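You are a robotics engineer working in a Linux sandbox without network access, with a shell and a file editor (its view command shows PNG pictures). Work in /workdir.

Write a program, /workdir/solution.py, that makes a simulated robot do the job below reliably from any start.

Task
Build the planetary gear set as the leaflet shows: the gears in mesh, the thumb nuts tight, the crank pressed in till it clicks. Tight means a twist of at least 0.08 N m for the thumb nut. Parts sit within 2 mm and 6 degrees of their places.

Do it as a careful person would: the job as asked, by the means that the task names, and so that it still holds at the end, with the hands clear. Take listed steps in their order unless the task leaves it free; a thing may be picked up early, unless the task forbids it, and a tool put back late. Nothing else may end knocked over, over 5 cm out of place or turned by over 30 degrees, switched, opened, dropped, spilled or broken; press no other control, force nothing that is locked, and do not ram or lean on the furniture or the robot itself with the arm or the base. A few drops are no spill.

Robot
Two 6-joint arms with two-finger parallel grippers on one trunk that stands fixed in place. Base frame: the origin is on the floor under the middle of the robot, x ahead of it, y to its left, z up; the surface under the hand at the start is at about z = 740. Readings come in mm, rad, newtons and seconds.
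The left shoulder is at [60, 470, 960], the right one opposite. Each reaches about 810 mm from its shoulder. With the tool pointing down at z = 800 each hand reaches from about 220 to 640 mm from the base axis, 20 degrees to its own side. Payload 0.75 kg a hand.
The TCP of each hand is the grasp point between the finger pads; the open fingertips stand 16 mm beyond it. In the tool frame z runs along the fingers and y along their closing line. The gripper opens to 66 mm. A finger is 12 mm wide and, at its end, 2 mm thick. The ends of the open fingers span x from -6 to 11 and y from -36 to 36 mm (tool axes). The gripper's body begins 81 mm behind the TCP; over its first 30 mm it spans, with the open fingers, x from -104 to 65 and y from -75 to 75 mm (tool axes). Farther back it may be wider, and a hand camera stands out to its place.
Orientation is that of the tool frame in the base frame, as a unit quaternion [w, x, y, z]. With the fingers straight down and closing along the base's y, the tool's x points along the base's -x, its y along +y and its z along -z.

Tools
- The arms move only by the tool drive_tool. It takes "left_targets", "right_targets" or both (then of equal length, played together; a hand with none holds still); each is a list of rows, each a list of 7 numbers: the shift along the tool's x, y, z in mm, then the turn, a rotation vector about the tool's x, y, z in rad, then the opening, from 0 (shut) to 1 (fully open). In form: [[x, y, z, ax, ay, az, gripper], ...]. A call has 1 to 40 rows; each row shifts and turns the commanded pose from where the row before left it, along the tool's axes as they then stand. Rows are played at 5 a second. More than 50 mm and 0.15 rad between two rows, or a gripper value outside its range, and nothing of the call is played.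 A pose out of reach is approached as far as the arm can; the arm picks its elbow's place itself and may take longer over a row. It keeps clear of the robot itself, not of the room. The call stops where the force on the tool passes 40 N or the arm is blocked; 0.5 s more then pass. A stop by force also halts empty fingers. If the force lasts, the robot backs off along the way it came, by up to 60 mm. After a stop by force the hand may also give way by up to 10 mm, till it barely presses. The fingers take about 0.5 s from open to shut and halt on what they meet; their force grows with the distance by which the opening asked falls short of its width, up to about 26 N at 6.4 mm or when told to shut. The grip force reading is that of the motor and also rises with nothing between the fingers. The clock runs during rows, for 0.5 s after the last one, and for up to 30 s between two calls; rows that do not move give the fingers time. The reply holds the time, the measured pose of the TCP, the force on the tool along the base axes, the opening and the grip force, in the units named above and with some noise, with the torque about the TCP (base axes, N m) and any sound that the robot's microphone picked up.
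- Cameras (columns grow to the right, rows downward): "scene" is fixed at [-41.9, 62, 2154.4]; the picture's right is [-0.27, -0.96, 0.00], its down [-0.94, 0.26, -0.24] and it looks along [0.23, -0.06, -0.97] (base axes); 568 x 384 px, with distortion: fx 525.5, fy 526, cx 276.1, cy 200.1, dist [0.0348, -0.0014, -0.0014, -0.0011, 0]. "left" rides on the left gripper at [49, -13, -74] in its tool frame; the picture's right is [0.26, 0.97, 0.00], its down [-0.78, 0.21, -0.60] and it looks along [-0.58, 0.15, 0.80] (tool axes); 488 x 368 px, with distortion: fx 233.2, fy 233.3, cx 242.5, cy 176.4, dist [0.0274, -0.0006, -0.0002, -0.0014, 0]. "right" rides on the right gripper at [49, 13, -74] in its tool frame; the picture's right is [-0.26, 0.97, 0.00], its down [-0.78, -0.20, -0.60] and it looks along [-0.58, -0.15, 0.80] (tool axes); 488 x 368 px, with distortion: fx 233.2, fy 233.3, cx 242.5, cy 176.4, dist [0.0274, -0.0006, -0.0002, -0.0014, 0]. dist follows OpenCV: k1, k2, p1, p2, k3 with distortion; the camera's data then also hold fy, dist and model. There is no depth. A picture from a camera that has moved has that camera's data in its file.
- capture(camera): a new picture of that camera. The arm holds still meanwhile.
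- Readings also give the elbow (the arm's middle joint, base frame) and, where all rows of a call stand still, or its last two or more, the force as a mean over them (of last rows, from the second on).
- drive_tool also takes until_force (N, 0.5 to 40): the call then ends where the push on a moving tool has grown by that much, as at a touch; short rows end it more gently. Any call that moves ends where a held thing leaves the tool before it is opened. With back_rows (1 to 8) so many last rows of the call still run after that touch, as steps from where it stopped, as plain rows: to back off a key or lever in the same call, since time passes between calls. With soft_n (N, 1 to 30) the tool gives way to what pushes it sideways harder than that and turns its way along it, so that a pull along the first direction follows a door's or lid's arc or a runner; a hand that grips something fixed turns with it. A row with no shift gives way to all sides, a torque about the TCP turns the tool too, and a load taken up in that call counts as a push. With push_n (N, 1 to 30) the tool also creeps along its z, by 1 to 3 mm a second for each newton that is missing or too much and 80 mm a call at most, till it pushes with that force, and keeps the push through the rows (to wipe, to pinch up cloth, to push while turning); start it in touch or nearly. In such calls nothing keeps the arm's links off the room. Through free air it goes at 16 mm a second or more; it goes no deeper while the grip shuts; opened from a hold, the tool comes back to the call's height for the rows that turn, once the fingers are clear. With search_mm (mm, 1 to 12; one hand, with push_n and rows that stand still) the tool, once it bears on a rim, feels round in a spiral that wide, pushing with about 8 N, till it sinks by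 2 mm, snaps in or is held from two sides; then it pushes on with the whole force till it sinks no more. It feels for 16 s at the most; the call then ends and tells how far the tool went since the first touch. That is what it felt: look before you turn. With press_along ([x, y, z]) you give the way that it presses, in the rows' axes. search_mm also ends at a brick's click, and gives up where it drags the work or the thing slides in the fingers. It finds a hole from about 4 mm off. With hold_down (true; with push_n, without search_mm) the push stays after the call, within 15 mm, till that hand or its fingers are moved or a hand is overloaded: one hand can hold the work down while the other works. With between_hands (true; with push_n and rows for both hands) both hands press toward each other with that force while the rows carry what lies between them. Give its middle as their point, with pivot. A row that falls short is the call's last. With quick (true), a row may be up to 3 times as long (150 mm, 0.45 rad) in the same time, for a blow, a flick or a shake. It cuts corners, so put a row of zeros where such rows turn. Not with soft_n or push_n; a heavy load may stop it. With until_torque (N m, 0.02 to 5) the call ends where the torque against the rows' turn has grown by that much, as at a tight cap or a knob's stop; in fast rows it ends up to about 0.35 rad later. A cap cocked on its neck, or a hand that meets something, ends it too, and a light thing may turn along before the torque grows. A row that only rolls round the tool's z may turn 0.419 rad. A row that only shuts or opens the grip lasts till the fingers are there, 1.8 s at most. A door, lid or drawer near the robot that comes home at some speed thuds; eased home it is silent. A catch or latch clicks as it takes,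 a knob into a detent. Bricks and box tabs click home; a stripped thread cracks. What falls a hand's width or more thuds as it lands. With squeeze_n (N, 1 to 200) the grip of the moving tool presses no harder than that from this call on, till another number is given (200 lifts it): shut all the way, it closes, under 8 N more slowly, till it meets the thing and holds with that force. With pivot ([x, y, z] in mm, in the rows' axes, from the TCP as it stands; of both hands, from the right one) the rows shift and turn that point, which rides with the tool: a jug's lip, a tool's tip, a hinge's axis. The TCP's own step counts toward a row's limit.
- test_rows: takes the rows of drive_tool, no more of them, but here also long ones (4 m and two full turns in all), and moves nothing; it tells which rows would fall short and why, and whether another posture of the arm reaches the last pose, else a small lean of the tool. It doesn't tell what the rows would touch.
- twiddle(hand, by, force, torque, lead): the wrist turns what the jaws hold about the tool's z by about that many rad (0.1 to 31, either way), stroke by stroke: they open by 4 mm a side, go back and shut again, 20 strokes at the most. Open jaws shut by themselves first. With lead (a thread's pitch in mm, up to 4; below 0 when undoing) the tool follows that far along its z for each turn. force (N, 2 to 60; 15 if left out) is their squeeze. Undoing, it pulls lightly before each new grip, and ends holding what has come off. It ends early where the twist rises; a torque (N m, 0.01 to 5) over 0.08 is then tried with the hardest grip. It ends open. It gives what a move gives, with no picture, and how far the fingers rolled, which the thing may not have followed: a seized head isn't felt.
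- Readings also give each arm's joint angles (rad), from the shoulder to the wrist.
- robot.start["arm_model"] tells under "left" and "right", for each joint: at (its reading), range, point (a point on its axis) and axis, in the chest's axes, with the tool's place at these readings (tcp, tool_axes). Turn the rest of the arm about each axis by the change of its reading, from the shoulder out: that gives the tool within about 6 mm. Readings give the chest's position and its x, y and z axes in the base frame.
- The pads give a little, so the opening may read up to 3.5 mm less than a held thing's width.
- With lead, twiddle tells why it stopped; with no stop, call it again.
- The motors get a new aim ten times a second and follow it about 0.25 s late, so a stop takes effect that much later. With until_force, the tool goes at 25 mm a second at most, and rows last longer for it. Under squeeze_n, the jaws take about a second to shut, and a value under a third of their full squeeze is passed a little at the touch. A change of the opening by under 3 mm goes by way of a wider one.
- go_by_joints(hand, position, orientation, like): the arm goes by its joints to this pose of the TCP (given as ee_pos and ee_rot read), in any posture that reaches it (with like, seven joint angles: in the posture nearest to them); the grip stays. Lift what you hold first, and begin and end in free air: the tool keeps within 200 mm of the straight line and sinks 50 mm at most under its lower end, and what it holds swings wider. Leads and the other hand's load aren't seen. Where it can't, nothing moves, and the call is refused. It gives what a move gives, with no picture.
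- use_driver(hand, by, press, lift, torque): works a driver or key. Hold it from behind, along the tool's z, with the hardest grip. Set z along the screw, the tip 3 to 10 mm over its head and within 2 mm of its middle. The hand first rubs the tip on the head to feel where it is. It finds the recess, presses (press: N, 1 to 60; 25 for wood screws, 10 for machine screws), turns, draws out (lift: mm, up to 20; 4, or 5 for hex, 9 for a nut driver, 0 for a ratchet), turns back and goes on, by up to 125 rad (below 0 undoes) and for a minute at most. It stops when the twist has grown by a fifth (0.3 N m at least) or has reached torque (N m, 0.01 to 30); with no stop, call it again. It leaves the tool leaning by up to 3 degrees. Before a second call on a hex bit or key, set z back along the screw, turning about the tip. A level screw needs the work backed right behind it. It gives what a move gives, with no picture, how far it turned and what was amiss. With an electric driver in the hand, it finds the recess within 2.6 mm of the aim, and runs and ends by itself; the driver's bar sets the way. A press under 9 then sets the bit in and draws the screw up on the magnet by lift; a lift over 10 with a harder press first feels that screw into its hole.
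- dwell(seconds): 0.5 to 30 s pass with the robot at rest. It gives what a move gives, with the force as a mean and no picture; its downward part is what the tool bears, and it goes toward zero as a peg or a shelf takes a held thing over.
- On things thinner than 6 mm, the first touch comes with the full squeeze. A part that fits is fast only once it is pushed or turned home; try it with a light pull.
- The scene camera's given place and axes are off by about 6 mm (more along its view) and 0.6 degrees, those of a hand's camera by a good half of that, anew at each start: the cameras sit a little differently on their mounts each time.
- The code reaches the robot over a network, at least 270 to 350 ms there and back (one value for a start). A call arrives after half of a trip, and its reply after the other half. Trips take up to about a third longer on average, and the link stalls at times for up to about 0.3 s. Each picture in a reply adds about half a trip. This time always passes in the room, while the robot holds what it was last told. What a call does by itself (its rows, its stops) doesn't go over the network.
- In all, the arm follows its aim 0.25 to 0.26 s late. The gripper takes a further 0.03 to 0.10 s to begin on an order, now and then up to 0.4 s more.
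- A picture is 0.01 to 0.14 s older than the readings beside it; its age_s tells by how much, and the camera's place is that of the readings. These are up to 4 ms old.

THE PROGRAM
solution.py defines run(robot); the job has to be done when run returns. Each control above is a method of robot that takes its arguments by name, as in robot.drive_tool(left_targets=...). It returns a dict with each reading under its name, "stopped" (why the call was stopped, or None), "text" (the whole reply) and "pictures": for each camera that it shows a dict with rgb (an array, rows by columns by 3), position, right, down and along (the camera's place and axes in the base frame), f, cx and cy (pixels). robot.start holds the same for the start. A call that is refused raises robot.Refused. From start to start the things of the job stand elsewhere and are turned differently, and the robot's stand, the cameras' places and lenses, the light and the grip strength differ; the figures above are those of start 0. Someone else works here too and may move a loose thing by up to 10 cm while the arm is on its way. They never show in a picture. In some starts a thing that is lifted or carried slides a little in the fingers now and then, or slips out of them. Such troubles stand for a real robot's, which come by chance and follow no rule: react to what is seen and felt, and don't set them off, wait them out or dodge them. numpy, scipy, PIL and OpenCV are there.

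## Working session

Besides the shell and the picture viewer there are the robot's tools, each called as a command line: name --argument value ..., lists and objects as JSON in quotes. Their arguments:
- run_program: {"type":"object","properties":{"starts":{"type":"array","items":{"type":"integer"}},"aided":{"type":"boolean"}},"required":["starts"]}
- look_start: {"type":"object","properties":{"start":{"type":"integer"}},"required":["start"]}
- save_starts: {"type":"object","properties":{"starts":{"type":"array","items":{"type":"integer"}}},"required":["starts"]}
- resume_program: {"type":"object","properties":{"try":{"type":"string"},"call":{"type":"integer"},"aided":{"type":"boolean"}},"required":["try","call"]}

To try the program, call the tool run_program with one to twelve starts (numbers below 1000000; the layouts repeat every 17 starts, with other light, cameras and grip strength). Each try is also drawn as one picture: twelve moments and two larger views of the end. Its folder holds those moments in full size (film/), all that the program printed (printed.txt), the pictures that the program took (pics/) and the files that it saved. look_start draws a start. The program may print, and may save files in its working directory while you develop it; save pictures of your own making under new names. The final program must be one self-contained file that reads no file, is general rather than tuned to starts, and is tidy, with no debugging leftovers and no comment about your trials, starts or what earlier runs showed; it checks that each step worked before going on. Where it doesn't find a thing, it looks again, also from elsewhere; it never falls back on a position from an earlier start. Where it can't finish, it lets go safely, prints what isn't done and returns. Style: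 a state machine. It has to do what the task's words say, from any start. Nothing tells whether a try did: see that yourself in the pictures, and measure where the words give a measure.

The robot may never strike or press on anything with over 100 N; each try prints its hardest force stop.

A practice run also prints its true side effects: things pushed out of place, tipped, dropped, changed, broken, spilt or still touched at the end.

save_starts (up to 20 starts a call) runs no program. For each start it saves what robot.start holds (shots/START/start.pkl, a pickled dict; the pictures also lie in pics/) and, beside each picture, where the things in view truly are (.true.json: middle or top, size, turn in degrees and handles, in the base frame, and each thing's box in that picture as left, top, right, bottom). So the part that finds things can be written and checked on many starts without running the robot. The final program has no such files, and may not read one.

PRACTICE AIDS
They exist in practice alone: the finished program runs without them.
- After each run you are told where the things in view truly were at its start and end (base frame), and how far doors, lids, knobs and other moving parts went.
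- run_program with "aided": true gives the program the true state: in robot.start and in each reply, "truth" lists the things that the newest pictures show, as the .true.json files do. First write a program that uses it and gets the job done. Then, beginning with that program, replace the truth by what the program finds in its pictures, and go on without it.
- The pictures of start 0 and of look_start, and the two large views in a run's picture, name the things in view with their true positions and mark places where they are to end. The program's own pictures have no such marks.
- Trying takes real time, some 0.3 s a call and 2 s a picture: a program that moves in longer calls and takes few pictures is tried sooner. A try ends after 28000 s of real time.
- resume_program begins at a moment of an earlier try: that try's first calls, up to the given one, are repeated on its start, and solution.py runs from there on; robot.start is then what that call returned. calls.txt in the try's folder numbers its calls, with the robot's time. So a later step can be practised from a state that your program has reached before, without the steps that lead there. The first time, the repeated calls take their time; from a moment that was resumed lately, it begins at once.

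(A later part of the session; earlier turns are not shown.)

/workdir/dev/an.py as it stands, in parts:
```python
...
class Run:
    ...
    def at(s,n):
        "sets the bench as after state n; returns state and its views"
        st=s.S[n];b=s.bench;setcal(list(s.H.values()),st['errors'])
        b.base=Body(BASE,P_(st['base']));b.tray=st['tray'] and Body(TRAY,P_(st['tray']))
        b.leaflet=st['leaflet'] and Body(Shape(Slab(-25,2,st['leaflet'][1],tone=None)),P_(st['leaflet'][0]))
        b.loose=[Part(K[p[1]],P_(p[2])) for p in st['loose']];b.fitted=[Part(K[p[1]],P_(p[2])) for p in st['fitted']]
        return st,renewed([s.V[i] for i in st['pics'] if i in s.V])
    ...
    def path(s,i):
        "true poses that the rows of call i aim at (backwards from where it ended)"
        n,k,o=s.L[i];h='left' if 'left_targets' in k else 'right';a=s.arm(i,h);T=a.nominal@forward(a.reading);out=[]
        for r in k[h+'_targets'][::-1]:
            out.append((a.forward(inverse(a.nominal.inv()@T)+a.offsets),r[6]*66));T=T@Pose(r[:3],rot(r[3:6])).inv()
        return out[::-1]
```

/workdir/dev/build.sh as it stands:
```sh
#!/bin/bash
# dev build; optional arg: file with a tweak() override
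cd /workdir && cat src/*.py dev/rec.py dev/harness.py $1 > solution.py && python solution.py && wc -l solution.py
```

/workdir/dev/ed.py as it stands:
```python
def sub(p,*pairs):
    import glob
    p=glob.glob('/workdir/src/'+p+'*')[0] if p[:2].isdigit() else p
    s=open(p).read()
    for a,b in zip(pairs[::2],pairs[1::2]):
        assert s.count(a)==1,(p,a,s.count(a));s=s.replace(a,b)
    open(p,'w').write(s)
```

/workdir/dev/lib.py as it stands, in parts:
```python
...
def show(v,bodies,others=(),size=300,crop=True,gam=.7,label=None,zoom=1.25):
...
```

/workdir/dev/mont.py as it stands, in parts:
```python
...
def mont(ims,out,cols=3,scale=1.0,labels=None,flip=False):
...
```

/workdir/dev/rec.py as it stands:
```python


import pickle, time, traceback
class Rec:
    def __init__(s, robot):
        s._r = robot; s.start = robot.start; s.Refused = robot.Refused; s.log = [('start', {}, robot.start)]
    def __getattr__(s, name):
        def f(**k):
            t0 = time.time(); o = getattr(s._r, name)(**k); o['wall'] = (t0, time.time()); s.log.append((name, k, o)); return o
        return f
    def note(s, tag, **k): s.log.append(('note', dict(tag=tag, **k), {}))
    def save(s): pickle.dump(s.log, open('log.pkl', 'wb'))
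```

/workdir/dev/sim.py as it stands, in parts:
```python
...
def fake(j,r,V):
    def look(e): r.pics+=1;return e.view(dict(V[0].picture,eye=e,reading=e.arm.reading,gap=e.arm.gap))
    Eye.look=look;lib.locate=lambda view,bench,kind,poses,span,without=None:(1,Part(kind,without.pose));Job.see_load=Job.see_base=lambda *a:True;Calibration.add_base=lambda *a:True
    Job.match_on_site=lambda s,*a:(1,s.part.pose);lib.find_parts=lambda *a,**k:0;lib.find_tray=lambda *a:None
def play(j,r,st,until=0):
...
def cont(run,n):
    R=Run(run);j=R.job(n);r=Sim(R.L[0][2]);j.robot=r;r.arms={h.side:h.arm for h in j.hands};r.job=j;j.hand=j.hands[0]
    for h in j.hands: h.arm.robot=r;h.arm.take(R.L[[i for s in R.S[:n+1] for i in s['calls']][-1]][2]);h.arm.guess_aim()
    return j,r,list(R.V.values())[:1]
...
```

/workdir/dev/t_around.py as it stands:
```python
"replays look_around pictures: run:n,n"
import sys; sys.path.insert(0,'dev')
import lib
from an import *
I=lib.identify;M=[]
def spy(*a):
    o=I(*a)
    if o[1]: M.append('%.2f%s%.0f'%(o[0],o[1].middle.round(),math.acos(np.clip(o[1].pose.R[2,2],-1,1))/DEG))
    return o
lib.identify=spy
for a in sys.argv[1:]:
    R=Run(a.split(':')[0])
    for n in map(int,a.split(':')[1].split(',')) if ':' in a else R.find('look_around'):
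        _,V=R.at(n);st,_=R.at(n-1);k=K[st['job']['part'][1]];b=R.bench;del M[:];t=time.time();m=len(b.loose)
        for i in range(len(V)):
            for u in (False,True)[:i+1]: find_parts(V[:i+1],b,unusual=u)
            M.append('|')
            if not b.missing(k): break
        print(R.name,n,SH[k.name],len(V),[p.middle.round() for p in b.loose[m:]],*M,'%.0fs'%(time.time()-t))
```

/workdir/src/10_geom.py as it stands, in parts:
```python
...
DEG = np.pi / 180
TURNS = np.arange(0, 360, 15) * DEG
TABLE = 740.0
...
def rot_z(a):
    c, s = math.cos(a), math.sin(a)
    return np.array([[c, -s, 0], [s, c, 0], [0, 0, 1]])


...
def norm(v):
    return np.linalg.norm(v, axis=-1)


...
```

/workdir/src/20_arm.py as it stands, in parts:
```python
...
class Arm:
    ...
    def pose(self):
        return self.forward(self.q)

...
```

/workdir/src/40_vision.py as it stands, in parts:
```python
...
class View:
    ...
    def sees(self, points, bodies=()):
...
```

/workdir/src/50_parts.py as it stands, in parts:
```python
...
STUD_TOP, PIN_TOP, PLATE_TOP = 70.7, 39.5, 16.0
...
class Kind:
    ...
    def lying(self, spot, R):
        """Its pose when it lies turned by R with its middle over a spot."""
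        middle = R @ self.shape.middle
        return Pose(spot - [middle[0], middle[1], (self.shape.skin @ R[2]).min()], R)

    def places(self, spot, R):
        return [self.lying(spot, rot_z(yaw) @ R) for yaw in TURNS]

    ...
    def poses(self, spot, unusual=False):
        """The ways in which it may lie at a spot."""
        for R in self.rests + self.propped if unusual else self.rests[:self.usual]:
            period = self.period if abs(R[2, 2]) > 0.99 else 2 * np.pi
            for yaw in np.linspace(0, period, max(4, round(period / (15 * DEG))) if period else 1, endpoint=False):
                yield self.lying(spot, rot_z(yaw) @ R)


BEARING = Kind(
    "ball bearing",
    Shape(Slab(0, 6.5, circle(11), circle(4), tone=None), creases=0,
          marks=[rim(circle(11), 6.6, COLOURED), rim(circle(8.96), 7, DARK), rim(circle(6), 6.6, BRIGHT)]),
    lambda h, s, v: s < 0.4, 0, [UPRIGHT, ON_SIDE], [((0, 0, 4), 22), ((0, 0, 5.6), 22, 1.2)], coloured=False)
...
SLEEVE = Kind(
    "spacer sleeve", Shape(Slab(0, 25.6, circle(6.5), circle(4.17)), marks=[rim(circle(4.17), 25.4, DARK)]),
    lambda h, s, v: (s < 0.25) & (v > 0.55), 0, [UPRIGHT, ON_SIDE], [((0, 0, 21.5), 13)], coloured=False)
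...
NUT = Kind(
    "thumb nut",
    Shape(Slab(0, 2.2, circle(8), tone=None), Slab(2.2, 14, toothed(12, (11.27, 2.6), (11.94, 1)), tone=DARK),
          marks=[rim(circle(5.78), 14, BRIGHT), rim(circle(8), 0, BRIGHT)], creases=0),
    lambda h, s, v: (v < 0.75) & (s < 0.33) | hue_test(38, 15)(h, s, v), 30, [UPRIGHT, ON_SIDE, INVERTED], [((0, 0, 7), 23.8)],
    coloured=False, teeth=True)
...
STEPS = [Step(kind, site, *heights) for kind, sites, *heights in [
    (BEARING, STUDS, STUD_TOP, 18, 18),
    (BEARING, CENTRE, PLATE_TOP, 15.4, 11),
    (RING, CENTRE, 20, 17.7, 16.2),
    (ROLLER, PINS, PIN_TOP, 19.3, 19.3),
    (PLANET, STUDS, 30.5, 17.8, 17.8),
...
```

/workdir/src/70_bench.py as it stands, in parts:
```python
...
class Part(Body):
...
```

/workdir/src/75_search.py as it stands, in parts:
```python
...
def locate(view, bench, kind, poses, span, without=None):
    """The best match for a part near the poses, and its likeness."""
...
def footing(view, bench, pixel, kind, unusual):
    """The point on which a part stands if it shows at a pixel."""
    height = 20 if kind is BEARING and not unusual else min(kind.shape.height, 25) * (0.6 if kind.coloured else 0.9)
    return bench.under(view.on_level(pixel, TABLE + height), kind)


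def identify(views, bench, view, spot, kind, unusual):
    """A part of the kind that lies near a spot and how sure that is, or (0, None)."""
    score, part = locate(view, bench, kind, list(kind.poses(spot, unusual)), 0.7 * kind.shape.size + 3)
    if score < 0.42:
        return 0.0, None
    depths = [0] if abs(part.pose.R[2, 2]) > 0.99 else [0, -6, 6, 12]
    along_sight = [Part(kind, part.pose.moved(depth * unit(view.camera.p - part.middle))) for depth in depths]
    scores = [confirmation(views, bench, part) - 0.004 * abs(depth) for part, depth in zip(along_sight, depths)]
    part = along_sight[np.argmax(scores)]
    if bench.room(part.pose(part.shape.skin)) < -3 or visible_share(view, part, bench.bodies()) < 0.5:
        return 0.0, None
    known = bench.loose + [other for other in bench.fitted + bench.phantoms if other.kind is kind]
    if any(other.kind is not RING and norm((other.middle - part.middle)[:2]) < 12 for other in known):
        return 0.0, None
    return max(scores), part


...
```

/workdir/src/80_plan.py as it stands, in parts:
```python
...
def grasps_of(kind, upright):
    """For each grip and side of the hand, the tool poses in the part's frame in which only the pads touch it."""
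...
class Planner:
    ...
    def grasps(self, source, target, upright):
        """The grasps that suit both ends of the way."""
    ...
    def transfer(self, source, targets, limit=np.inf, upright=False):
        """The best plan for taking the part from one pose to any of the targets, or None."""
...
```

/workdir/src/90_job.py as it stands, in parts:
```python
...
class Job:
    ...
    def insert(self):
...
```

```bash
cd /workdir && cp -r src /tmp/src_bak4 && python - <<'E'
import sys; sys.path.insert(0,'dev')
from ed import sub
sub('75','''    return max(scores), part


def find_parts''','''    easily_imagined = not kind.coloured and len(depths) > 1
    return max(scores) - 0.17 * easily_imagined, part


def find_parts''')
E
export OMP_NUM_THREADS=1
(python dev/t_around.py 020_start61 020_start58 020_start55 020_start54 > /tmp/a1.txt 2>&1 &
python dev/t_around.py 020_start56 020_start59 020_start62 020_start64 018_start43 > /tmp/a2.txt 2>&1 ; wait); cut -c1-260 /tmp/a1.txt /tmp/a2.txt
```

```text
020_start61 75 rol 1 [array([407., 444., 750.])] 0.74[407. 444. 750.]0 | 0s
020_start61 81 rol 1 [array([409., 364., 750.])] 0.83[409. 364. 750.]0 | 0s
020_start61 222 sle 2 [] | 0.28[603. 116. 755.]44 0.36[603. 145. 755.]51 | 6s
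020_start61 226 sle 2 [] 0.44[378. 183. 759.]0 0.40[380. 224. 759.]0 0.45[378. 183. 759.]0 | 0.25[378. 183. 759.]0 0.30[380. 224. 759.]0 0.25[378. 183. 759.]0 0.26[385. 262. 755.]26 0.27[385. 221. 762.]31 0.28[386. 175. 757.]33 0.28[602. 156. 753.]52 0.23[384.
020_start61 230 sle 2 [] | 0.38[387. 219. 759.]0 0.27[388. 315. 746.]94 0.22[382. 267. 763.]21 0.21[385. 224. 765.]29 0.16[394. 166. 750.]93 0.44[606. 157. 753.]52 0.25[388. 221. 764.]12 0.28[376. 257. 753.]94 0.28[387. 316. 752.]94 0.24[374. 300. 758.]87 0.19
020_start61 237 sle 2 [array([468., 266., 759.])] 0.40[377. 163. 759.]0 | 0.44[480. 229. 759.]0 0.39[467. 267. 759.]0 0.39[467. 267. 759.]0 0.31[377. 163. 759.]0 0.37[467. 267. 759.]0 0.28[373. 241. 754.]29 0.28[372. 201. 767.]31 0.31[384. 158. 760.]32 0.28[46
020_start61 240 sle 2 [] 0.29[382. 203. 759.]0 0.40[375. 244. 759.]0 0.34[382. 203. 759.]0 | 0.16[382. 203. 759.]0 0.23[375. 244. 759.]0 0.26[382. 203. 759.]0 0.22[394. 157. 757.]15 0.33[376. 243. 758.]7 0.24[382. 198. 754.]17 0.31[388. 152. 755.]30 0.28[481. 
020_start61 243 sle 2 [] 0.39[587. 164. 753.]0 | 0.40[480. 229. 759.]0 0.37[467. 268. 759.]0 0.39[587. 164. 753.]0 0.37[467. 268. 759.]0 0.29[368. 295. 751.]89 0.24[370. 241. 761.]25 0.27[375. 203. 765.]27 0.38[381. 159. 767.]37 0.21[426. 205. 754.]25 0.19[472
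020_start61 247 sle 2 [array([612., 136., 748.])] | 0.34[470. 278. 755.]35 0.26[375. 274. 762.]37 0.55[612. 136. 748.]85 0.16[380. 190. 752.]93 0.27[382. 233. 758.]29 0.19[381. 230. 763.]34 0.14[495. 179. 746.]87 0.16[380. 189. 752.]93 | 18s
020_start61 251 sle 2 [] | 0.28[381. 232. 760.]38 0.23[375. 277. 753.]30 0.21[434. 197. 764.]22 0.26[382. 230. 765.]37 0.19[377. 273. 759.]30 0.23[362. 283. 752.]97 0.24[387. 193. 757.]31 | 19s
020_start61 255 sle 1 [array([389., 159., 759.])] 0.46[389. 159. 759.]0 0.41[595. 160. 753.]0 0.42[595. 160. 753.]0 | 1s
020_start58 38 bea 1 [array([421., 238., 749.])] 0.49[421. 238. 749.]0 | 0s
020_start58 41 bea 2 [array([420., 238., 749.])] 0.41[420. 238. 749.]0 0.43[423. 242. 744.]0 | 0.32[376. 348. 756.]0 0.52[420. 238. 749.]0 | 1s
020_start58 44 bea 2 [array([422., 237., 743.])] 0.45[421. 243. 744.]0 | 0.34[375. 303. 756.]0 0.53[422. 237. 743.]0 0.32[375. 347. 756.]0 | 1s
020_start58 48 bea 1 [array([420., 238., 749.])] 0.54[420. 238. 749.]0 | 0s
020_start58 51 bea 1 [array([419., 238., 749.])] 0.53[419. 238. 749.]0 | 0s
020_start58 54 bea 1 [array([420., 238., 749.])] 0.47[420. 238. 749.]0 | 0s
020_start58 57 bea 1 [array([420., 238., 749.])] 0.50[420. 238. 749.]0 | 0s
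020_start58 60 bea 1 [array([420., 238., 749.])] 0.48[420. 238. 749.]0 | 0s
020_start58 63 bea 2 [array([423., 238., 743.])] 0.44[423. 242. 744.]0 | 0.40[375. 304. 756.]0 0.56[423. 238. 743.]0 0.40[375. 304. 756.]0 0.40[375. 304. 756.]0 | 1s
020_start55 187 nut 1 [array([275., -91., 747.])] 0.59[275. -91. 747.]0 | 0s
020_start54 60 rol 2 [array([212., 190., 750.])] | 0.82[212. 190. 750.]0 | 0s
020_start54 84 pla 3 [] | | | 1s
020_start54 180 nut 1 [array([ 298., -252.,  747.])] 0.81[ 298. -252.  747.]0 | 0s
020_start56 29 bea 3 [] | | | 2s
020_start56 60 rol 1 [array([409., 415., 750.])] 0.75[409. 415. 750.]0 | 0s
020_start56 84 rol 1 [array([438., 161., 750.])] 0.78[438. 161. 750.]0 | 0s
020_start59 13 bea 1 [array([377., 160., 756.])] 0.71[377. 160. 756.]0 | 0s
020_start59 52 rin 1 [array([536., -93., 747.])] 0.65[536. -93. 747.]0 0.65[535. -94. 748.]1 | 1s
020_start59 206 cra 1 [array([267., 161., 751.])] 0.73[267. 161. 751.]88 | 1s
020_start62 38 bea 1 [array([415., 327., 756.])] 0.67[415. 327. 756.]0 | 0s
020_start62 68 rol 1 [array([247.,  18., 750.])] 0.77[247.  18. 750.]0 | 0s
020_start62 92 pla 1 [array([ 426., -263.,  752.])] 0.74[ 426. -263.  752.]0 | 0s
020_start64 59 rol 1 [array([280., 227., 750.])] 0.74[280. 227. 750.]0 | 0s
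020_start64 83 rol 1 [array([733., 261., 751.])] 0.54[732. 261. 750.]0 0.77[733. 261. 751.]91 | 1s
020_start64 153 sle 1 [array([552.,  93., 753.])] 0.76[552.  93. 753.]0 | 0s
018_start43 125 sle 1 [array([324., 146., 753.])] 0.45[324. 146. 753.]0 | 1s
```

```bash
cd /workdir && cat src/40_vision.py && cat > /tmp/t1.py <<'E'
import sys; sys.path.insert(0,'dev')
from an import *
R=Run('020_start61');ims=[]
for n in (222,226,230,243,247):
    st,V=R.at(n)
    for v in V:
        if not v.sees(np.array([[611,137,746.]]))[0]: continue
        s,p=locate(v,R.bench,SLEEVE,[SLEEVE.lying(np.array([611,137,740.]),rot_z(y)@SLEEVE.rests[1]) for y in TURNS],8)
        if p: print(n,'%.2f'%s,p.middle,p.pose.R[:,2],norm(v.camera.p-p.middle).round());ims.append(show(v,[p],size=240,zoom=2.5,label=str(n)))
mont(ims,'v/a.png',5)
E
OMP_NUM_THREADS=1 python /tmp/t1.py
```

```text
# ---------------------------------------------------------------- seeing

# One finger by sections: z, x from and to, y from and to (y counts from the half gap).
FINGER = np.array([[15.6, -1.9, 7.9, 0, 2], [-14, -13.5, 13.9, 2.9, 15.2], [-30, -20.5, 17.5, 4.5, 21],
                   [-45, -29, 26, 6, 25], [-78, -27, 27, 5, 26]])
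KNUCKLE = np.array([[-33, -17, 19, 3.5, 22], [-45, -30, 30, 6, 38], [-78, -30, 30, 5, 38]])
FINGER_FACES = [np.unique(ConvexHull([(x, y, s[0]) for s in sections for x in s[1:3] for y in s[3:]]).equations.round(4), axis=0)
                for sections in (FINGER[:4], KNUCKLE)]
BLOAT = 0.3  # px by which blur and glare make a thing look wider or narrower
SWELL = 0.25  # mm by which its size may differ from its shape's


def camera_pose(picture):
    axes = np.array([picture["right"], picture["down"], picture["along"]], float).T
    return Pose(picture["position"], Rotation.from_matrix(axes).as_matrix())


class View:
    """A picture with the true pose of its camera and, for a hand camera, of the tool."""

    def __init__(self, picture, camera, tool=None, gap=0.0):
        self.picture, self.camera, self.tool, self.gap = picture, camera, tool, gap
        self.image = picture["rgb"].astype(np.float32)
        self.focal = np.array([picture["f"], picture.get("fy", picture["f"])])
        self.centre = np.array([picture["cx"], picture["cy"]])
        self.lens = np.array(picture.get("dist", np.zeros(5)), float)

    def project(self, points):
        local = (np.asarray(points, float) - self.camera.p) @ self.camera.R
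        x, y = np.moveaxis(np.clip(local[..., :2] / np.maximum(local[..., 2:], 1), -3, 3), -1, 0)
        k1, k2, p1, p2, k3 = self.lens
        r = x * x + y * y
        gain = 1 + r * (k1 + r * (k2 + r * k3))
        return np.stack([x * gain + 2 * p1 * x * y + p2 * (r + 2 * x * x),
                         y * gain + p1 * (r + 2 * y * y) + 2 * p2 * x * y], -1) * self.focal + self.centre

    def ray(self, pixel):
        flat = ((np.array(pixel, float) - self.centre) / self.focal).reshape(-1, 1, 2)
        flat = cv2.undistortPoints(flat, np.eye(3), self.lens).reshape(np.shape(pixel))
        return flat @ self.camera.R[:, :2].T + self.camera.R[:, 2]

    def on_level(self, pixel, z):
        ray = self.ray(pixel)
        return self.camera.p + ray * (z - self.camera.p[2]) / np.minimum(ray[..., 2:], -1e-3)

    def sample(self, pixels, image=None):
        found = cv2.remap(self.image if image is None else image, pixels.reshape(len(pixels), -1, 2).astype(np.float32),
                          None, cv2.INTER_CUBIC, borderMode=cv2.BORDER_REPLICATE)
        return found.reshape(pixels.shape[:-1] + found.shape[2:])

    def sees(self, points, bodies=()):
        pixels = self.project(points)
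        seen = ((pixels > 2) & (pixels < np.array(self.image.shape[1::-1]) - 3)).all(1)
        if self.tool is not None:
            local = self.tool.inv()
            for mirror, faces in product(([1, 1, 1], [1, -1, 1]), FINGER_FACES):
                start, end = ((local(p) * mirror - [0, self.gap / 2, 0]) @ faces[:, :3].T + faces[:, 3] - 0.7
                              for p in (points, self.camera.p))
                cross = start / (start - end + 1e-9)
                seen &= np.where(end < start, cross, 0).max(1, initial=0) > np.where(end < start, 1, cross).min(1, initial=1)
        for body in bodies:
            seen[seen] = ~body.hides(points[seen], self.camera.p)
        return seen

    def outline(self, body, others):
        """The visible edge rows of a body, their pixels and their outward directions in the picture."""
        rows = body.edges(self.camera.p)
        rows = rows[self.sees(rows[:, :3], [body, *others])]
        pixels = self.project(rows[:, :3])
        across = unit(self.project(rows[:, :3] + 0.1 * rows[:, 3:6]) - pixels)[:, ::-1] * [1, -1]
        across[((self.project(rows[:, :3] + 0.1 * rows[:, 6:9]) - pixels) * across).sum(1) < 0] *= -1
        return rows, pixels, across

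    def find_edges(self, pixels, across, tones, window):
        """How far the nearest strong edge lies from each pixel, and how sure that is."""
        steps = np.arange(-window - 1, window + 1.01, 0.5)
        along = across[:, ::-1] * [1, -1]
        colours = self.sample(pixels[:, None, None] + steps[:, None, None] * across[:, None, None]
                              + np.array([[-1], [0], [1]]) * along[:, None, None]).mean(2)
        fall = colours[:, :-2] - colours[:, 2:]
        fall = np.where(tones[:, None] == 0, norm(fall) / 1.73, np.maximum(fall.mean(2) * tones[:, None], 0))
        peaks = fall[:, 1:-1] * (fall[:, 1:-1] >= fall[:, 2:]) * (fall[:, 1:-1] > fall[:, :-2])
        best = (peaks * np.exp(-0.5 * (steps[2:-2] / (0.7 * window)) ** 2)).argmax(1) + 1
        a, b, c = (fall[np.arange(len(fall)), best + k] for k in (-1, 0, 1))
        found = peaks.max(1) > 0
        offsets = steps[best + 1] + found * 0.25 * (a - c) / np.minimum(a - 2 * b + c, -1e-6)
        return offsets, found * np.clip((b - 2) / 8, 0, 1)

    @cached_property
    def colours(self):
        """Hue in degrees, saturation and value, with the table as white."""
        pixels = self.image[::4, ::4].reshape(-1, 3)
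        white = np.median(pixels[pixels.min(1) >= 0.75 * np.percentile(pixels.min(1), 97)], 0)
        return cv2.cvtColor(cv2.GaussianBlur(self.image, (0, 0), 0.7) / np.maximum(white, 1), cv2.COLOR_RGB2HSV)

    def slopes(self, blur):
        """The picture's gradient, levelled off so that all clear edges count alike."""
        smooth = cv2.GaussianBlur(self.image, (0, 0), blur)
        slope = np.stack([cv2.Sobel(smooth, -1, 1, 0), cv2.Sobel(smooth, -1, 0, 1)], -1) / 8
        slope = np.take_along_axis(slope, norm(slope).argmax(2)[..., None, None], 2)[:, :, 0]
        return slope / (norm(slope)[..., None] + 4 / blur)


def visible_share(view, body, others):
    """How much of a body's outline shows in a view."""
    points = body.edges(view.camera.p)[::4, :3]
    points = points[~body.hides(points, view.camera.p)]
    return view.sees(points, others).mean() if len(points) else 0.0


def firmness(shift, turn, axes=np.eye(3)):
    """Information matrix for a pose known within `shift` mm and `turn` degrees along the given axes."""
    spread = np.r_[np.broadcast_to(shift, 3), np.broadcast_to(turn, 3) * DEG]
    frame = np.kron(np.eye(2), axes)
    return frame @ np.diag(spread ** -2.0) @ frame.T


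class Fit:
    """Draws a body onto its edges in a view. The prior holds it to `anchor`, turning about `pivot`."""

    def __init__(self, view, body, prior, others=(), windows=(5, 3, 2, 1.5), anchor=None, pivot=None):
        body = Body(body.shape, body.pose)
        pivot = Pose(body.shape.middle if pivot is None else pivot)
        anchor = (anchor or body.pose) @ pivot
        self.quality, self.support, self.information = 0.0, 0.0, np.zeros((6, 6))
        for window in windows:
            rows, pixels, across = view.outline(body, others)
            if len(rows) < 10:
                self.quality = 0.0
                break
            offsets, weights = view.find_edges(pixels, across, rows[:, 9], window)
            weights = weights * rows[:, 10]
            here = body.pose @ pivot
            pull = np.stack([((view.project(rows[:, :3] + step) - pixels) * across).sum(1) * 100
                             for step in np.eye(3) / 100], 1)
            swell = ((rows[:, :3] - body.middle) * pull).sum(1) / body.shape.size
            J = np.c_[pull, np.cross(rows[:, :3] - here.p, pull), np.full(len(rows), BLOAT), SWELL * swell]
            trust = min(1, 40 / max(weights.sum(), 1)) / (0.13 * window) ** 2
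            strain, step = np.r_[prior @ difference(anchor, here), 0, 0], np.zeros(8)
            for _ in range(6):
                weighted = J.T * (trust * weights / (1 + ((offsets - J @ step) / (0.25 * window)) ** 2))
                gain = weighted @ J + np.diag([0] * 6 + [1, 1])
                step = np.linalg.solve(gain + np.pad(prior, (0, 2)), weighted @ offsets + strain)
            self.information = gain[:6, :6] - gain[:6, 6:] @ np.linalg.solve(gain[6:, 6:], gain[6:, :6])
            body.pose = body.pose.turned(rot(step[3:6]), here.p).moved(step[:3])
            self.support = weights[np.abs(offsets - J @ step) < 0.7].sum()
            self.quality = self.support / rows[:, 10].sum()
        self.pose = body.pose


def search(view, shape, poses, span, others=(), level=True, keep=3):
    """The best few of the poses, each shifted by up to `span` mm to where its outline matches the picture."""
    scale = view.focal[0] / norm(poses[0](shape.middle) - view.camera.p)
    stride = 2 if shape.size * scale > 30 else 1
    reach = int(min(span * scale, 90) / stride + 1) * stride
    slopes = np.pad(view.slopes(0.5 + 0.6 * stride), ((reach, reach), (reach, reach), (0, 0)))
    found = []
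    for pose in poses:
        rows, pixels, across = view.outline(Body(shape, pose), others)
        if len(rows) < 10:
            continue
        chosen = np.linspace(0, len(rows) - 1, min(len(rows), 150)).astype(int)
        score = 0
        for (x, y), normal, (tone, weight) in zip(pixels[chosen].round().astype(int),
                                                  across[chosen].astype(np.float32), rows[chosen, 9:]):
            match = slopes[y:y + 2 * reach + 1:stride, x:x + 2 * reach + 1:stride] @ normal
            score = score + weight * (-tone * match if tone else np.abs(match))
        middle = pose(shape.middle)
        pixel = view.project(middle) + stride * np.array(np.unravel_index(score.argmax(), score.shape))[::-1] - reach
        if level:
            there = view.on_level(pixel, middle[2])
        else:
            there = view.camera.p + unit(view.ray(pixel)) * norm(middle - view.camera.p)
        found.append((score.max() / (rows[chosen, 10].sum() + 5), pose.moved(there - middle)))
    return [pose for _, pose in sorted(found, key=lambda item: -item[0])[:keep]]
222 0.75 [615.32 135.93 746.85] [ 0.05  1.   -0.05] 405.0
226 0.65 [611.92 139.26 748.06] [ 0.11 -0.99  0.11] 470.0
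230 0.73 [612.25 137.54 748.77] [-0.06  1.   -0.06] 452.0
230 0.98 [618.73 135.22 749.83] [-0.72 -0.04 -0.69] 394.0
243 0.66 [614.37 141.37 743.25] [-0.35  0.86  0.36] 474.0
247 0.79 [612.84 135.28 745.95] [-0.1  -0.98  0.18] 298.0
247 0.92 [612.58 136.7  745.49] [ 0.13  0.98 -0.15] 310.0
```

View /workdir/v/a.png

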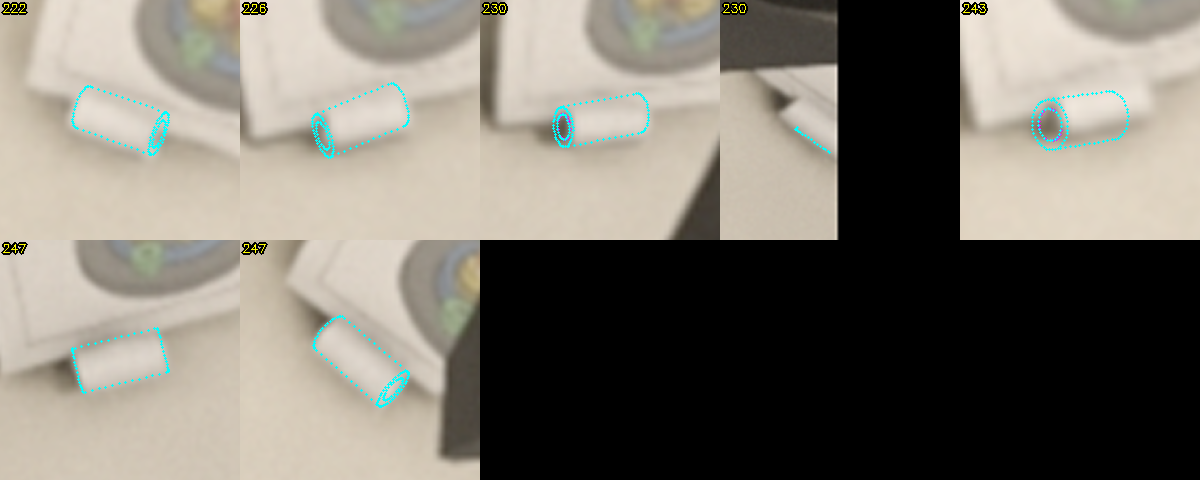

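```bash
cd /workdir && python - <<'E'
import sys; sys.path.insert(0,'dev')
from ed import sub
sub('75','''    height = 20 if kind is BEARING and not unusual else min(kind.shape.height, 25) * (0.6 if kind.coloured else 0.9)
''','''    share = 0.6 if kind.coloured else 0.35 if unusual else 0.9
    height = 20 if kind is BEARING and not unusual else share * min(kind.shape.height, 25)
''','''list(kind.poses(spot, unusual)), 0.7 * kind.shape.size + 3)''','''list(kind.poses(spot, unusual)), 0.7 * kind.shape.size + 3 + 5 * unusual)''')
E
export OMP_NUM_THREADS=1
(python dev/t_around.py 020_start61  > /tmp/a1.txt 2>&1 &
python dev/t_around.py 020_start58 020_start55 020_start54 020_start56 020_start59 020_start62 020_start64 018_start43 > /tmp/a2.txt 2>&1 ; wait); cut -c1-160 /tmp/a1.txt /tmp/a2.txt
```

```text
020_start61 75 rol 1 [array([407., 444., 750.])] 0.74[407. 444. 750.]0 | 0s
020_start61 81 rol 1 [array([409., 364., 750.])] 0.83[409. 364. 750.]0 | 0s
020_start61 222 sle 2 [] | 0.27[612. 135. 750.]88 0.37[603. 145. 756.]50 | 5s
020_start61 226 sle 2 [] 0.44[378. 183. 759.]0 0.40[380. 224. 759.]0 0.45[378. 183. 759.]0 | 0.25[378. 183. 759.]0 0.30[380. 224. 759.]0 0.25[378. 183. 759.]0 0
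020_start61 230 sle 2 [] | 0.38[387. 219. 759.]0 0.28[389. 219. 759.]12 0.21[383. 265. 758.]15 0.24[384. 224. 767.]27 0.37[387. 218. 759.]6 0.28[376. 257. 753.]
020_start61 237 sle 2 [array([606., 138., 751.])] 0.40[377. 163. 759.]0 | 0.44[480. 229. 759.]0 0.39[467. 267. 759.]0 0.39[467. 267. 759.]0 0.31[377. 163. 759.]
020_start61 240 sle 2 [] 0.29[382. 203. 759.]0 0.40[375. 244. 759.]0 0.34[382. 203. 759.]0 | 0.16[382. 203. 759.]0 0.23[375. 244. 759.]0 0.26[382. 203. 759.]0 0
020_start61 243 sle 2 [] 0.39[587. 164. 753.]0 | 0.40[480. 229. 759.]0 0.37[467. 268. 759.]0 0.39[587. 164. 753.]0 0.37[467. 268. 759.]0 0.30[368. 295. 750.]89 
020_start61 247 sle 2 [array([612., 136., 748.])] | 0.27[380. 234. 754.]29 0.29[361. 285. 749.]84 0.57[612. 136. 748.]85 0.30[367. 235. 751.]110 0.30[367. 235. 
020_start61 251 sle 2 [array([612., 136., 747.])] | 0.26[382. 230. 765.]37 0.24[362. 282. 752.]96 0.53[612. 136. 747.]86 0.25[379. 235. 755.]37 0.24[362. 282. 7
020_start61 255 sle 1 [array([389., 159., 759.])] 0.46[389. 159. 759.]0 0.41[595. 160. 753.]0 0.42[595. 160. 753.]0 | 1s
020_start58 38 bea 1 [array([421., 238., 749.])] 0.49[421. 238. 749.]0 | 0s
020_start58 41 bea 2 [array([420., 238., 749.])] 0.41[420. 238. 749.]0 0.43[423. 242. 744.]0 | 0.32[376. 348. 756.]0 0.52[420. 238. 749.]0 | 1s
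020_start58 44 bea 2 [array([422., 237., 743.])] 0.45[421. 243. 744.]0 | 0.34[375. 303. 756.]0 0.53[422. 237. 743.]0 0.32[375. 347. 756.]0 | 1s
020_start58 48 bea 1 [array([420., 238., 749.])] 0.54[420. 238. 749.]0 | 0s
020_start58 51 bea 1 [array([419., 238., 749.])] 0.53[419. 238. 749.]0 | 0s
020_start58 54 bea 1 [array([420., 238., 749.])] 0.47[420. 238. 749.]0 | 0s
020_start58 57 bea 1 [array([420., 238., 749.])] 0.50[420. 238. 749.]0 | 0s
020_start58 60 bea 1 [array([420., 238., 749.])] 0.48[420. 238. 749.]0 | 0s
020_start58 63 bea 2 [array([423., 238., 743.])] 0.44[423. 242. 744.]0 | 0.40[375. 304. 756.]0 0.56[423. 238. 743.]0 0.40[375. 304. 756.]0 0.40[375. 304. 756.]0
020_start55 187 nut 1 [array([275., -91., 747.])] 0.59[275. -91. 747.]0 | 0s
020_start54 60 rol 2 [array([212., 190., 750.])] | 0.82[212. 190. 750.]0 | 0s
020_start54 84 pla 3 [] | | | 0s
020_start54 180 nut 1 [array([ 298., -252.,  747.])] 0.81[ 298. -252.  747.]0 | 0s
020_start56 29 bea 3 [array([523., 284., 761.])] | 0.51[523. 284. 761.]92 | 1s
020_start56 60 rol 1 [array([409., 415., 750.])] 0.75[409. 415. 750.]0 | 0s
020_start56 84 rol 1 [array([438., 161., 750.])] 0.78[438. 161. 750.]0 | 0s
020_start59 13 bea 1 [array([377., 160., 756.])] 0.71[377. 160. 756.]0 | 0s
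020_start59 52 rin 1 [array([536., -93., 747.])] 0.65[536. -93. 747.]0 0.65[535. -94. 748.]1 | 1s
020_start59 206 cra 1 [array([267., 161., 751.])] 0.73[267. 161. 751.]88 | 1s
020_start62 38 bea 1 [array([415., 327., 756.])] 0.67[415. 327. 756.]0 | 0s
020_start62 68 rol 1 [array([247.,  18., 750.])] 0.77[247.  18. 750.]0 | 0s
020_start62 92 pla 1 [array([ 426., -263.,  752.])] 0.74[ 426. -263.  752.]0 | 0s
020_start64 59 rol 1 [array([280., 227., 750.])] 0.74[280. 227. 750.]0 | 0s
020_start64 83 rol 1 [array([733., 261., 751.])] 0.54[732. 261. 750.]0 0.77[733. 261. 751.]91 | 1s
020_start64 153 sle 1 [array([552.,  93., 753.])] 0.76[552.  93. 753.]0 | 0s
018_start43 125 sle 1 [array([324., 146., 753.])] 0.45[324. 146. 753.]0 | 1s
```

```bash
cd /workdir && rm -f /tmp/stock*.pkl; export OMP_NUM_THREADS=1
(timeout 560 python dev/sim.py 0 1 2 3 4 5 6 7 8 > /tmp/a1.txt 2>&1 &
timeout 560 python dev/sim.py 9 10 11 12 13 14 15 16 > /tmp/a2.txt 2>&1 ; wait); cut -c1-330 /tmp/a1.txt /tmp/a2.txt
```

```text
(no output)
```

```bash
cd /workdir && ls /tmp/stock*.pkl; export OMP_NUM_THREADS=1
(python dev/sim.py 0 1 2 3 4 5 6 7 8 > /tmp/a1.txt 2>&1 &
python dev/sim.py 9 10 11 12 13 14 15 16 > /tmp/a2.txt 2>&1 ; wait); cut -c1-330 /tmp/a1.txt /tmp/a2.txt
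```

```text
/tmp/stock017_start18.pkl
/tmp/stock017_start29.pkl
/tmp/stock017_start32.pkl
/tmp/stock018_start48.pkl
/tmp/stock018_start57.pkl
/tmp/stock019_start33.pkl
/tmp/stock019_start51.pkl
/tmp/stock019_start53.pkl
/tmp/stock019_start60.pkl
/tmp/stock020_start54.pkl
/tmp/stock020_start55.pkl
/tmp/stock020_start56.pkl
/tmp/stock020_start58.pkl
/tmp/stock020_start61.pkl
/tmp/stock020_start62.pkl
/tmp/stock020_start64.pkl
0  finish 20 t 933 cpu 26 [('choose', 9), ('carry', 8)] slide[-72. -14.] be:l0 be:l0 be:l0 be:l10 ri:r15 ro:l0 ro:l10 ro:l15 pl:r15 pl:r15 pl:r5 su:l15 sl:l0 sl:l5 sl:l10 sp:r15 nu:l0 nu:l0 nu:l15> nu:l0 cr:l6> cr:l35(5)
1  finish 20 t 960 cpu 26 [('choose', 9), ('carry', 8)] slide[-87. -68.] be:l15 be:l5 be:l15 be:l20(5) ri:r10 ro:l5 ro:l5 ro:l25 pl:r0 pl:r0 pl:l45(6) su:l15 sl:l15 sl:l5 sl:l25 sp:r5 nu:r0 nu:l0 nu:l20> nu:r0 cr:l7> cr:l35(5)
2  finish 20 t 1025 cpu 24 [('carry', 8), ('choose', 7)] ro:r0> nu:l0> nu:r0> slide[-135.  -47.] be:l0 be:l0 be:l0 be:l10 ri:r25 ro:l0 ro:l5 ro:l20 pl:l0 pl:r20 pl:r5 su:l15 sl:l0 sl:l25 sl:l35(5) sp:r15 nu:l0 nu:l25> nu:l0 nu:l25> nu:l0 cr:l7> cr:l35(4)
3  finish 20 t 933 cpu 25 [('carry', 9), ('choose', 8)] be:l0 be:l0 be:l0 be:l10 ri:r5 ro:l0 ro:l15 ro:l15 pl:r10 pl:r0 pl:r10 su:l0 sl:l0 sl:l0 sl:r15 sp:r10 nu:l10> nu:l0 nu:r0 nu:l20> nu:l0 cr:l12> cr:l35(4)
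4  finish 20 t 984 cpu 26 [('choose', 10), ('carry', 7)] ro:r0> sl:r0> slide[-78. -43.] be:l15 be:l5 be:l15 be:l20(5) ri:r10 ro:l10 ro:r0 ro:r50(5) pl:r0 pl:r0 pl:l40(5) su:l35 sl:r0 sl:l10 sl:l20 sp:r0 nu:r0 nu:r0 nu:r0 cr:l15> cr:l35(5)
5  finish 20 t 917 cpu 20 [('carry', 8), ('choose', 6)] slide[-47. -48.] be:l0 be:l0 be:l0 be:l10 ri:r15 ro:l5 ro:l10 ro:l20 pl:l0 pl:r5 pl:r15 su:l25 sl:l0 sl:l0 sl:l0 sp:r15 nu:l0 nu:l0 nu:l20> nu:l0 cr:l28
6  finish 20 t 988 cpu 23 [('choose', 9), ('carry', 8)] slide[-21. -45.] be:l15 be:l5 be:l15 be:l20(5) ri:r10 ro:l10 ro:r0 ro:r35 pl:r0 pl:l5 pl:r0 su:l15 sl:r5 sl:l5 sl:l20 sp:r0 nu:r0 nu:r15> nu:r0 nu:l15> nu:r0 cr:l35(4)
7  finish 20 t 960 cpu 25 [('carry', 8), ('choose', 7)] slide[-39. -50.] be:l0 be:l0 be:l5 be:l10 ri:r15 ro:l0 ro:l10 ro:l20 pl:l15 pl:r5 pl:r15 su:l5 sl:l0 sl:l0 sl:l5 sp:r15 nu:l0 nu:l25> nu:l0 nu:l15> nu:l0 cr:l7> cr:l45(5)
8  finish 20 t 965 cpu 25 [('choose', 8), ('carry', 8)] slide[-42.  16.] be:l0 be:l0 be:l0 be:l10 ri:r5 ro:l5 ro:l5 ro:r10 pl:l20 pl:r15 pl:r0 su:l5 sl:l0 sl:l0 sl:r5 sp:r15 nu:l0 nu:l15> nu:l0 nu:r0 cr:l33(5)> cr:l35(5)
9  finish 20 t 962 cpu 24 [('choose', 10), ('carry', 7)] slide[-43.  37.] be:l5 be:l15 be:l15 be:l20(5) ri:r10 ro:r0 ro:r0 ro:l5 pl:r0 pl:r0 pl:r5 su:l15 sl:l5 sl:l15 sl:l35(5) sp:r15 nu:l0 nu:l20> nu:r0 nu:l20> nu:r0 cr:l35(4)
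10  finish 20 t 1003 cpu 28 [('carry', 9), ('choose', 8)] sl:l0> slide[-95.  21.] be:l0 be:l0 be:l5 be:l10 ri:r10 ro:l0 ro:l5 ro:l10 pl:l15 pl:r10 pl:r20 su:l5 sl:l0 sl:l10 sl:l10 sp:r15 nu:l20> nu:l0 nu:r20> nu:l0 nu:l5> nu:l0 cr:l25(6)> cr:l35(4)
11  finish 20 t 945 cpu 23 [('carry', 8), ('choose', 7)] slide[-51.   4.] be:l0 be:l0 be:l0 be:l10 ri:r15 ro:l0 ro:l10 ro:l10 pl:r15 pl:r5 pl:r20 su:l5 sl:l0 sl:l5 sl:l25 sp:r15 nu:l0 nu:r0 nu:r15> nu:l0 cr:l7> cr:l35(5)
12  finish 20 t 967 cpu 23 [('carry', 8), ('choose', 8)] slide[-28.   2.] cr:l8> be:l5 be:l10 be:l15 be:l10 ri:r10 ro:l5 ro:l25 ro:l15 pl:r0 pl:r0 pl:r15 su:l10 sl:r0 sl:l10 sl:l15 sp:r0 nu:r0 nu:r5> nu:r0 nu:r5> nu:r0 cr:l35(4)
13  finish 20 t 1031 cpu 25 [('choose', 9), ('carry', 8)] sl:l0> slide[-123.  -15.] be:l10 be:l10 be:l15 be:l15(5) ri:r5 ro:l5 ro:l25 ro:l30(4) pl:r5 pl:r0 pl:r5 su:r5 sl:r5 sl:l15 sl:l25 sp:r0 nu:l20> nu:r0 nu:l20> nu:r0 nu:l15> nu:r0 cr:l35(5)
14  finish 20 t 930 cpu 26 [('choose', 10), ('carry', 9)] be:l20 be:l5 be:l20 be:l20(5) ri:r10 ro:l10 ro:l15 ro:r25 pl:r0 pl:r10 pl:r10 su:r15 sl:l20 sl:l10 sl:l30 sp:r0 nu:r0 nu:r0 nu:l25> nu:r0 cr:l24> cr:r45(5)
15  finish 20 t 944 cpu 26 [('choose', 9), ('carry', 8)] slide[-36. -57.] be:l10 be:l5 be:l15 be:l10 ri:r5 ro:l5 ro:l15 ro:l25 pl:r5 pl:r5 pl:r10 su:l10 sl:l10 sl:l5 sl:l15 sp:r0 nu:r0 nu:r0 nu:r5> nu:r0 cr:l26> cr:r35(4)
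16  finish 20 t 1084 cpu 59 [('plan_relay', 35), ('carry', 9)] cr:l5> pl:r10> ro:r5> nu:l0> slide[-213.   -4.] be:l0 be:l0 be:l0 be:l10 ri:r15 ro:l5 ro:r5 ro:l10 pl:r20 pl:r15 pl:r5 su:l0 sl:l0 sl:l0 sl:l25 sp:r15 nu:l0 nu:r25> nu:l0 nu:l20> nu:l0 cr:l54(8)> cr:l35(4)
```

```bash
cd /workdir && cat > /tmp/t2.py <<'E'
import sys; sys.path.insert(0,'dev')
from sim import *
a=cont('020_start61',243);b=cont('020_start55',187);c=cont('020_start58',38)
j,r,V=a;j.bench.loose=[p for p in j.bench.loose if p.kind is not SLEEVE]+[Part(SLEEVE,SLEEVE.lying(np.array([612,136,740.]),SLEEVE.rests[1]))]
j,r,V=b;p=j.bench.loose[-1];p.pose=NUT.lying(np.array([275,-91,740.]),NUT.rests[2])
for j,r,V in a,b: fake(j,r,V);print(play(j,r,j.choose),flush=True)
E
OMP_NUM_THREADS=1 python /tmp/t2.py
```

```text
Not fitted: 1 x spacer sleeve
Not fitted: 1 x spider plate
Not fitted: 3 x thumb nut
Not fitted: 1 x crank
finish 14 t 186 cpu 5 [('plan_relay', 3), ('search_table', 2)] SEARCH_TABLE SEARCH_TABLE SEARCH_TABLE GIVE_UP
Not fitted: 1 x thumb nut
Not fitted: 1 x crank
finish 18 t 286 cpu 14 [('plan_relay', 12), ('carry', 1)] nu:l0 nu:r40(5)> nu:r5> nu:r0> nu:r0> nu:r0> nu:r0> nu:r0> nu:r0> nu:r0> GIVE_UP
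```

```bash
cd /workdir && python - <<'E'
import sys; sys.path.insert(0,'dev')
from ed import sub
sub('80','''    def transfer(self, source, targets, limit=np.inf, upright=False):''','''    def transfer(self, source, targets, limit=np.inf):''',
'''sorted(self.grasps(source, targets[0], upright), key''','''sorted(self.grasps(source, targets[0]), key''',
'''    def grasps(self, source, target, upright):
        """The grasps that suit both ends of the way."""
        frames = self.frames(source)[:2]
        for grip, side, grasp in grasps_of(self.kind, upright):''','''    def grasps(self, source, target):
        """The grasps that suit both ends of the way. A nut for a stud is held on the tool's axis."""
        frames = self.frames(source)[:2]
        for grip, side, grasp in grasps_of(self.kind, self.kind is NUT and target.p[2] > TABLE + PIN_TOP):''')
sub('90','''transfer(part.pose, seats, upright=kind is NUT)''','''transfer(part.pose, seats)''',
'''planner.transfer(places[0], goals, limit, kind is NUT)''','''planner.transfer(places[0], goals, limit)''',
'''planner.transfer(place, goals, limit, kind is NUT)''','''planner.transfer(place, goals, limit)''',
'''            ways = [(rests, seats)]
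            if inverted and self.tries[self.plan_relay] < 3:
                ways.append(([own], [place for spot in spots[:3] for place in kind.places(spot, kind.rests[1])]))
''','''            halfway = [[place for spot in spots[:3] for place in kind.places(spot, rest)] for rest in kind.rests[:2]]
            ways = [(rests, seats)]
            if kind is NUT and own[2, 2] < 0.5:
                ways.append((rests[1:], halfway[0]))
            if inverted and self.tries[self.plan_relay] < 3:
                ways.append(([own], halfway[1]))
''')
E
cat > /tmp/t2.py <<'E'
import sys; sys.path.insert(0,'dev')
from sim import *
C=[cont('020_start55',187) for _ in range(4)]
for (j,r,V),R in zip(C,[NUT.rests[2],NUT.rests[1],rot_z(2)@NUT.rests[1],rot_z(4)@NUT.rests[1]]): p=j.bench.loose[-1];p.pose=NUT.lying(np.array([275,-91,740.]),R)
for j,r,V in C: fake(j,r,V);print(play(j,r,j.choose),flush=True)
E
OMP_NUM_THREADS=1 python /tmp/t2.py
```

```text
finish 20 t 395 cpu 32 [('plan_relay', 27), ('carry', 3)] nu:l0 nu:r50(6)> nu:r50(4)> nu:r0 cr:l15> cr:l35(5)
finish 20 t 370 cpu 6 [('plan_relay', 3), ('carry', 2)] nu:l0 nu:r40(5)> nu:r0 cr:l15> cr:l35(5)
finish 20 t 387 cpu 13 [('plan_relay', 10), ('carry', 2)] nu:l0 nu:r0> nu:r51(5)> nu:r0 cr:l15> cr:l35(5)
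finish 20 t 369 cpu 6 [('plan_relay', 3), ('carry', 2)] nu:l0 nu:r40(5)> nu:r0 cr:l15> cr:l35(5)
```

```bash
cd /workdir && cat dev/resume.py && python dev/brief.py 020_start61:46-62 && cat dev/t_ring2.py
```

```text
"python dev/resume.py run n: writes /tmp/tweak.py, which starts the job at state n (a 'choose') of that run"
import sys,base64,zlib; sys.path.insert(0,'dev')
from an import *
L,P=load(sys.argv[1]);S=states(L);n=int(sys.argv[2]);st=dict(S[n-1]);st['tabletop']=([s['tabletop'] for s in S if s['tabletop'] is not None][0]).astype('u1')
start={k:v for k,v in L[0][2].items() if k not in('truth','arm_model')};start['pictures']={c:{k:v for k,v in p.items() if k!='rgb'} for c,p in start['pictures'].items()}
open('/tmp/tweak.py','w').write(f'''
import base64,zlib
_start,_st=pickle.loads(zlib.decompress(base64.b64decode({base64.b64encode(zlib.compress(pickle.dumps((start,st))))!r})))
for _p in _start['pictures'].values(): _p['rgb']=np.zeros((368,488,3),'u1')
def prepare(r): r.start=_start;r.log[0]=('start',{{}},_start)
def tweak(j,robot):
    P_=lambda x:Pose(x[1],x[2]);K={{k.name:k for k in KINDS}};b=j.bench;st=_st
    j.calibration.errors=st['errors']
    for h,own in zip(j.hands,st['errors'].reshape(2,-1)*Calibration.SPREAD):
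        eye=h.eye;eye.arm.offsets,eye.mount=own[:6],eye.stated.turned(rot(own[9:12]),eye.stated.p).moved(own[6:9]);eye.arm.shoulder=eye.arm.nominal@Pose(own[12:15],rot([*own[15:],0]))
    o=j.robot.dwell(seconds=.5)
    for h in j.hands: h.arm.take(o);h.arm.opening=h.arm.gap;h.arm.synchronise();h.parked=abs(h.arm.pose.p[1])>470 and h.arm.pose.p[2]>960
    b.base=Body(BASE,P_(st['base']));b.tray=st['tray'] and Body(TRAY,P_(st['tray']))
    b.leaflet=st['leaflet'] and Body(Shape(Slab(-25,2,st['leaflet'][1],tone=None)),P_(st['leaflet'][0]))
    b.loose=[Part(K[p[1]],P_(p[2])) for p in st['loose']];b.fitted=[Part(K[p[1]],P_(p[2])) for p in st['fitted']]
    j.tabletop=st['tabletop'].astype(float);j.todo=list(STEPS[len(b.fitted):]);j.survey=j.{S[n]['name']}
''')
print(S[n]['name'],'call',callno(L,S[n]['i0']))
020_start61 46:inspect(3s b0.85 site1.00@-0.0) 47:tick_off(0s) 
48:choose(rin r 0s) 49:approach(12s loc0.66) 50:grasp(14s) 51:carry(6s) 52:sight(0s load0.63 b0.82) 53:insert(9s peck1 rock0 h1.0) 54:release(2s) 55:inspect(3s b0.88 site0.91@0.6) 
56:choose(rin l 0s) 57:approach(15s loc0.54) 58:grasp(6s) 59:carry(7s) 60:sight(0s load0.43 b0.83) 61:insert(14s peck1 rock0 h-0.1) 62:release(2s)
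"ring placements: offset and tilt in the grip's frame (x toward grip)"
import sys; sys.path.insert(0,'dev')
from an import *
for run in sys.argv[1:]:
    if not os.path.exists(f'runs/{run}/log.pkl'): continue
    R=Run(run)
    for n in R.find('insert',['rin']):
        if R.S[n+2]['name']!='inspect': continue
        st,_=R.at(n);h=st['job']['hand'];hold=P_(st['hold']);tool=R.arm(st['calls'][-1],h).pose;B=R.bench.base.pose;F=rot_z(heading(tool(PAD)-B.p)).T
        e=tool@hold;rocks=sum(x[0]=='rock' for x in st['ev'])
        s2,V=R.at(n+2);v=V[0];B2=R.bench.base.pose
        oth=[b for b in R.bench.bodies() if getattr(b,'kind',0) is not RING]
        f=max((Fit(v,Body(RING.guide,Pose(B2.p+z*UP)),firmness((2,2,2),(3,3,5)),oth,(5,4,3,2,1.5,1.5)) for z in (16.2,18)),key=lambda f:f.quality)
        tr=[t for t in v.picture.get('truth') or () if t['name']=='ring gear'];tr=(tr[0]['centre'][2],tr[0]['tilt']) if tr else ''
        print(run[:3],run[9:],n,h[0],'lean%2.0f rock%d'%(lean_of(tool)/DEG,rocks),'held',(F@(e.p-B.p)).round(1),((F@e.R[:,2])[:2]/DEG).round(1),'| seen',(F@(f.pose.p-B2.p)).round(1),((F@f.pose.R[:,2])[:2]/DEG).round(1),'q%.2f'%f.quality,tr,R.S[n+3]['name'])
```

```bash
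cd /workdir && python dev/resume.py 020_start61 55 && cat >> /tmp/tweak.py <<'E'
    j.todo=list(STEPS[4:]);j.part=b.fitted[-1];j.hand=j.hands[1];j.felt_home=True
    tick=j.tick_off
    def tick_off():
        print('ring done',j.slope/DEG,j.tries[j.nudge]);tick();j.todo=[];return j.finish
    j.tick_off=tick_off
E
bash dev/build.sh /tmp/tweak.py
```

```text
inspect call 202
2187 solution.py
```

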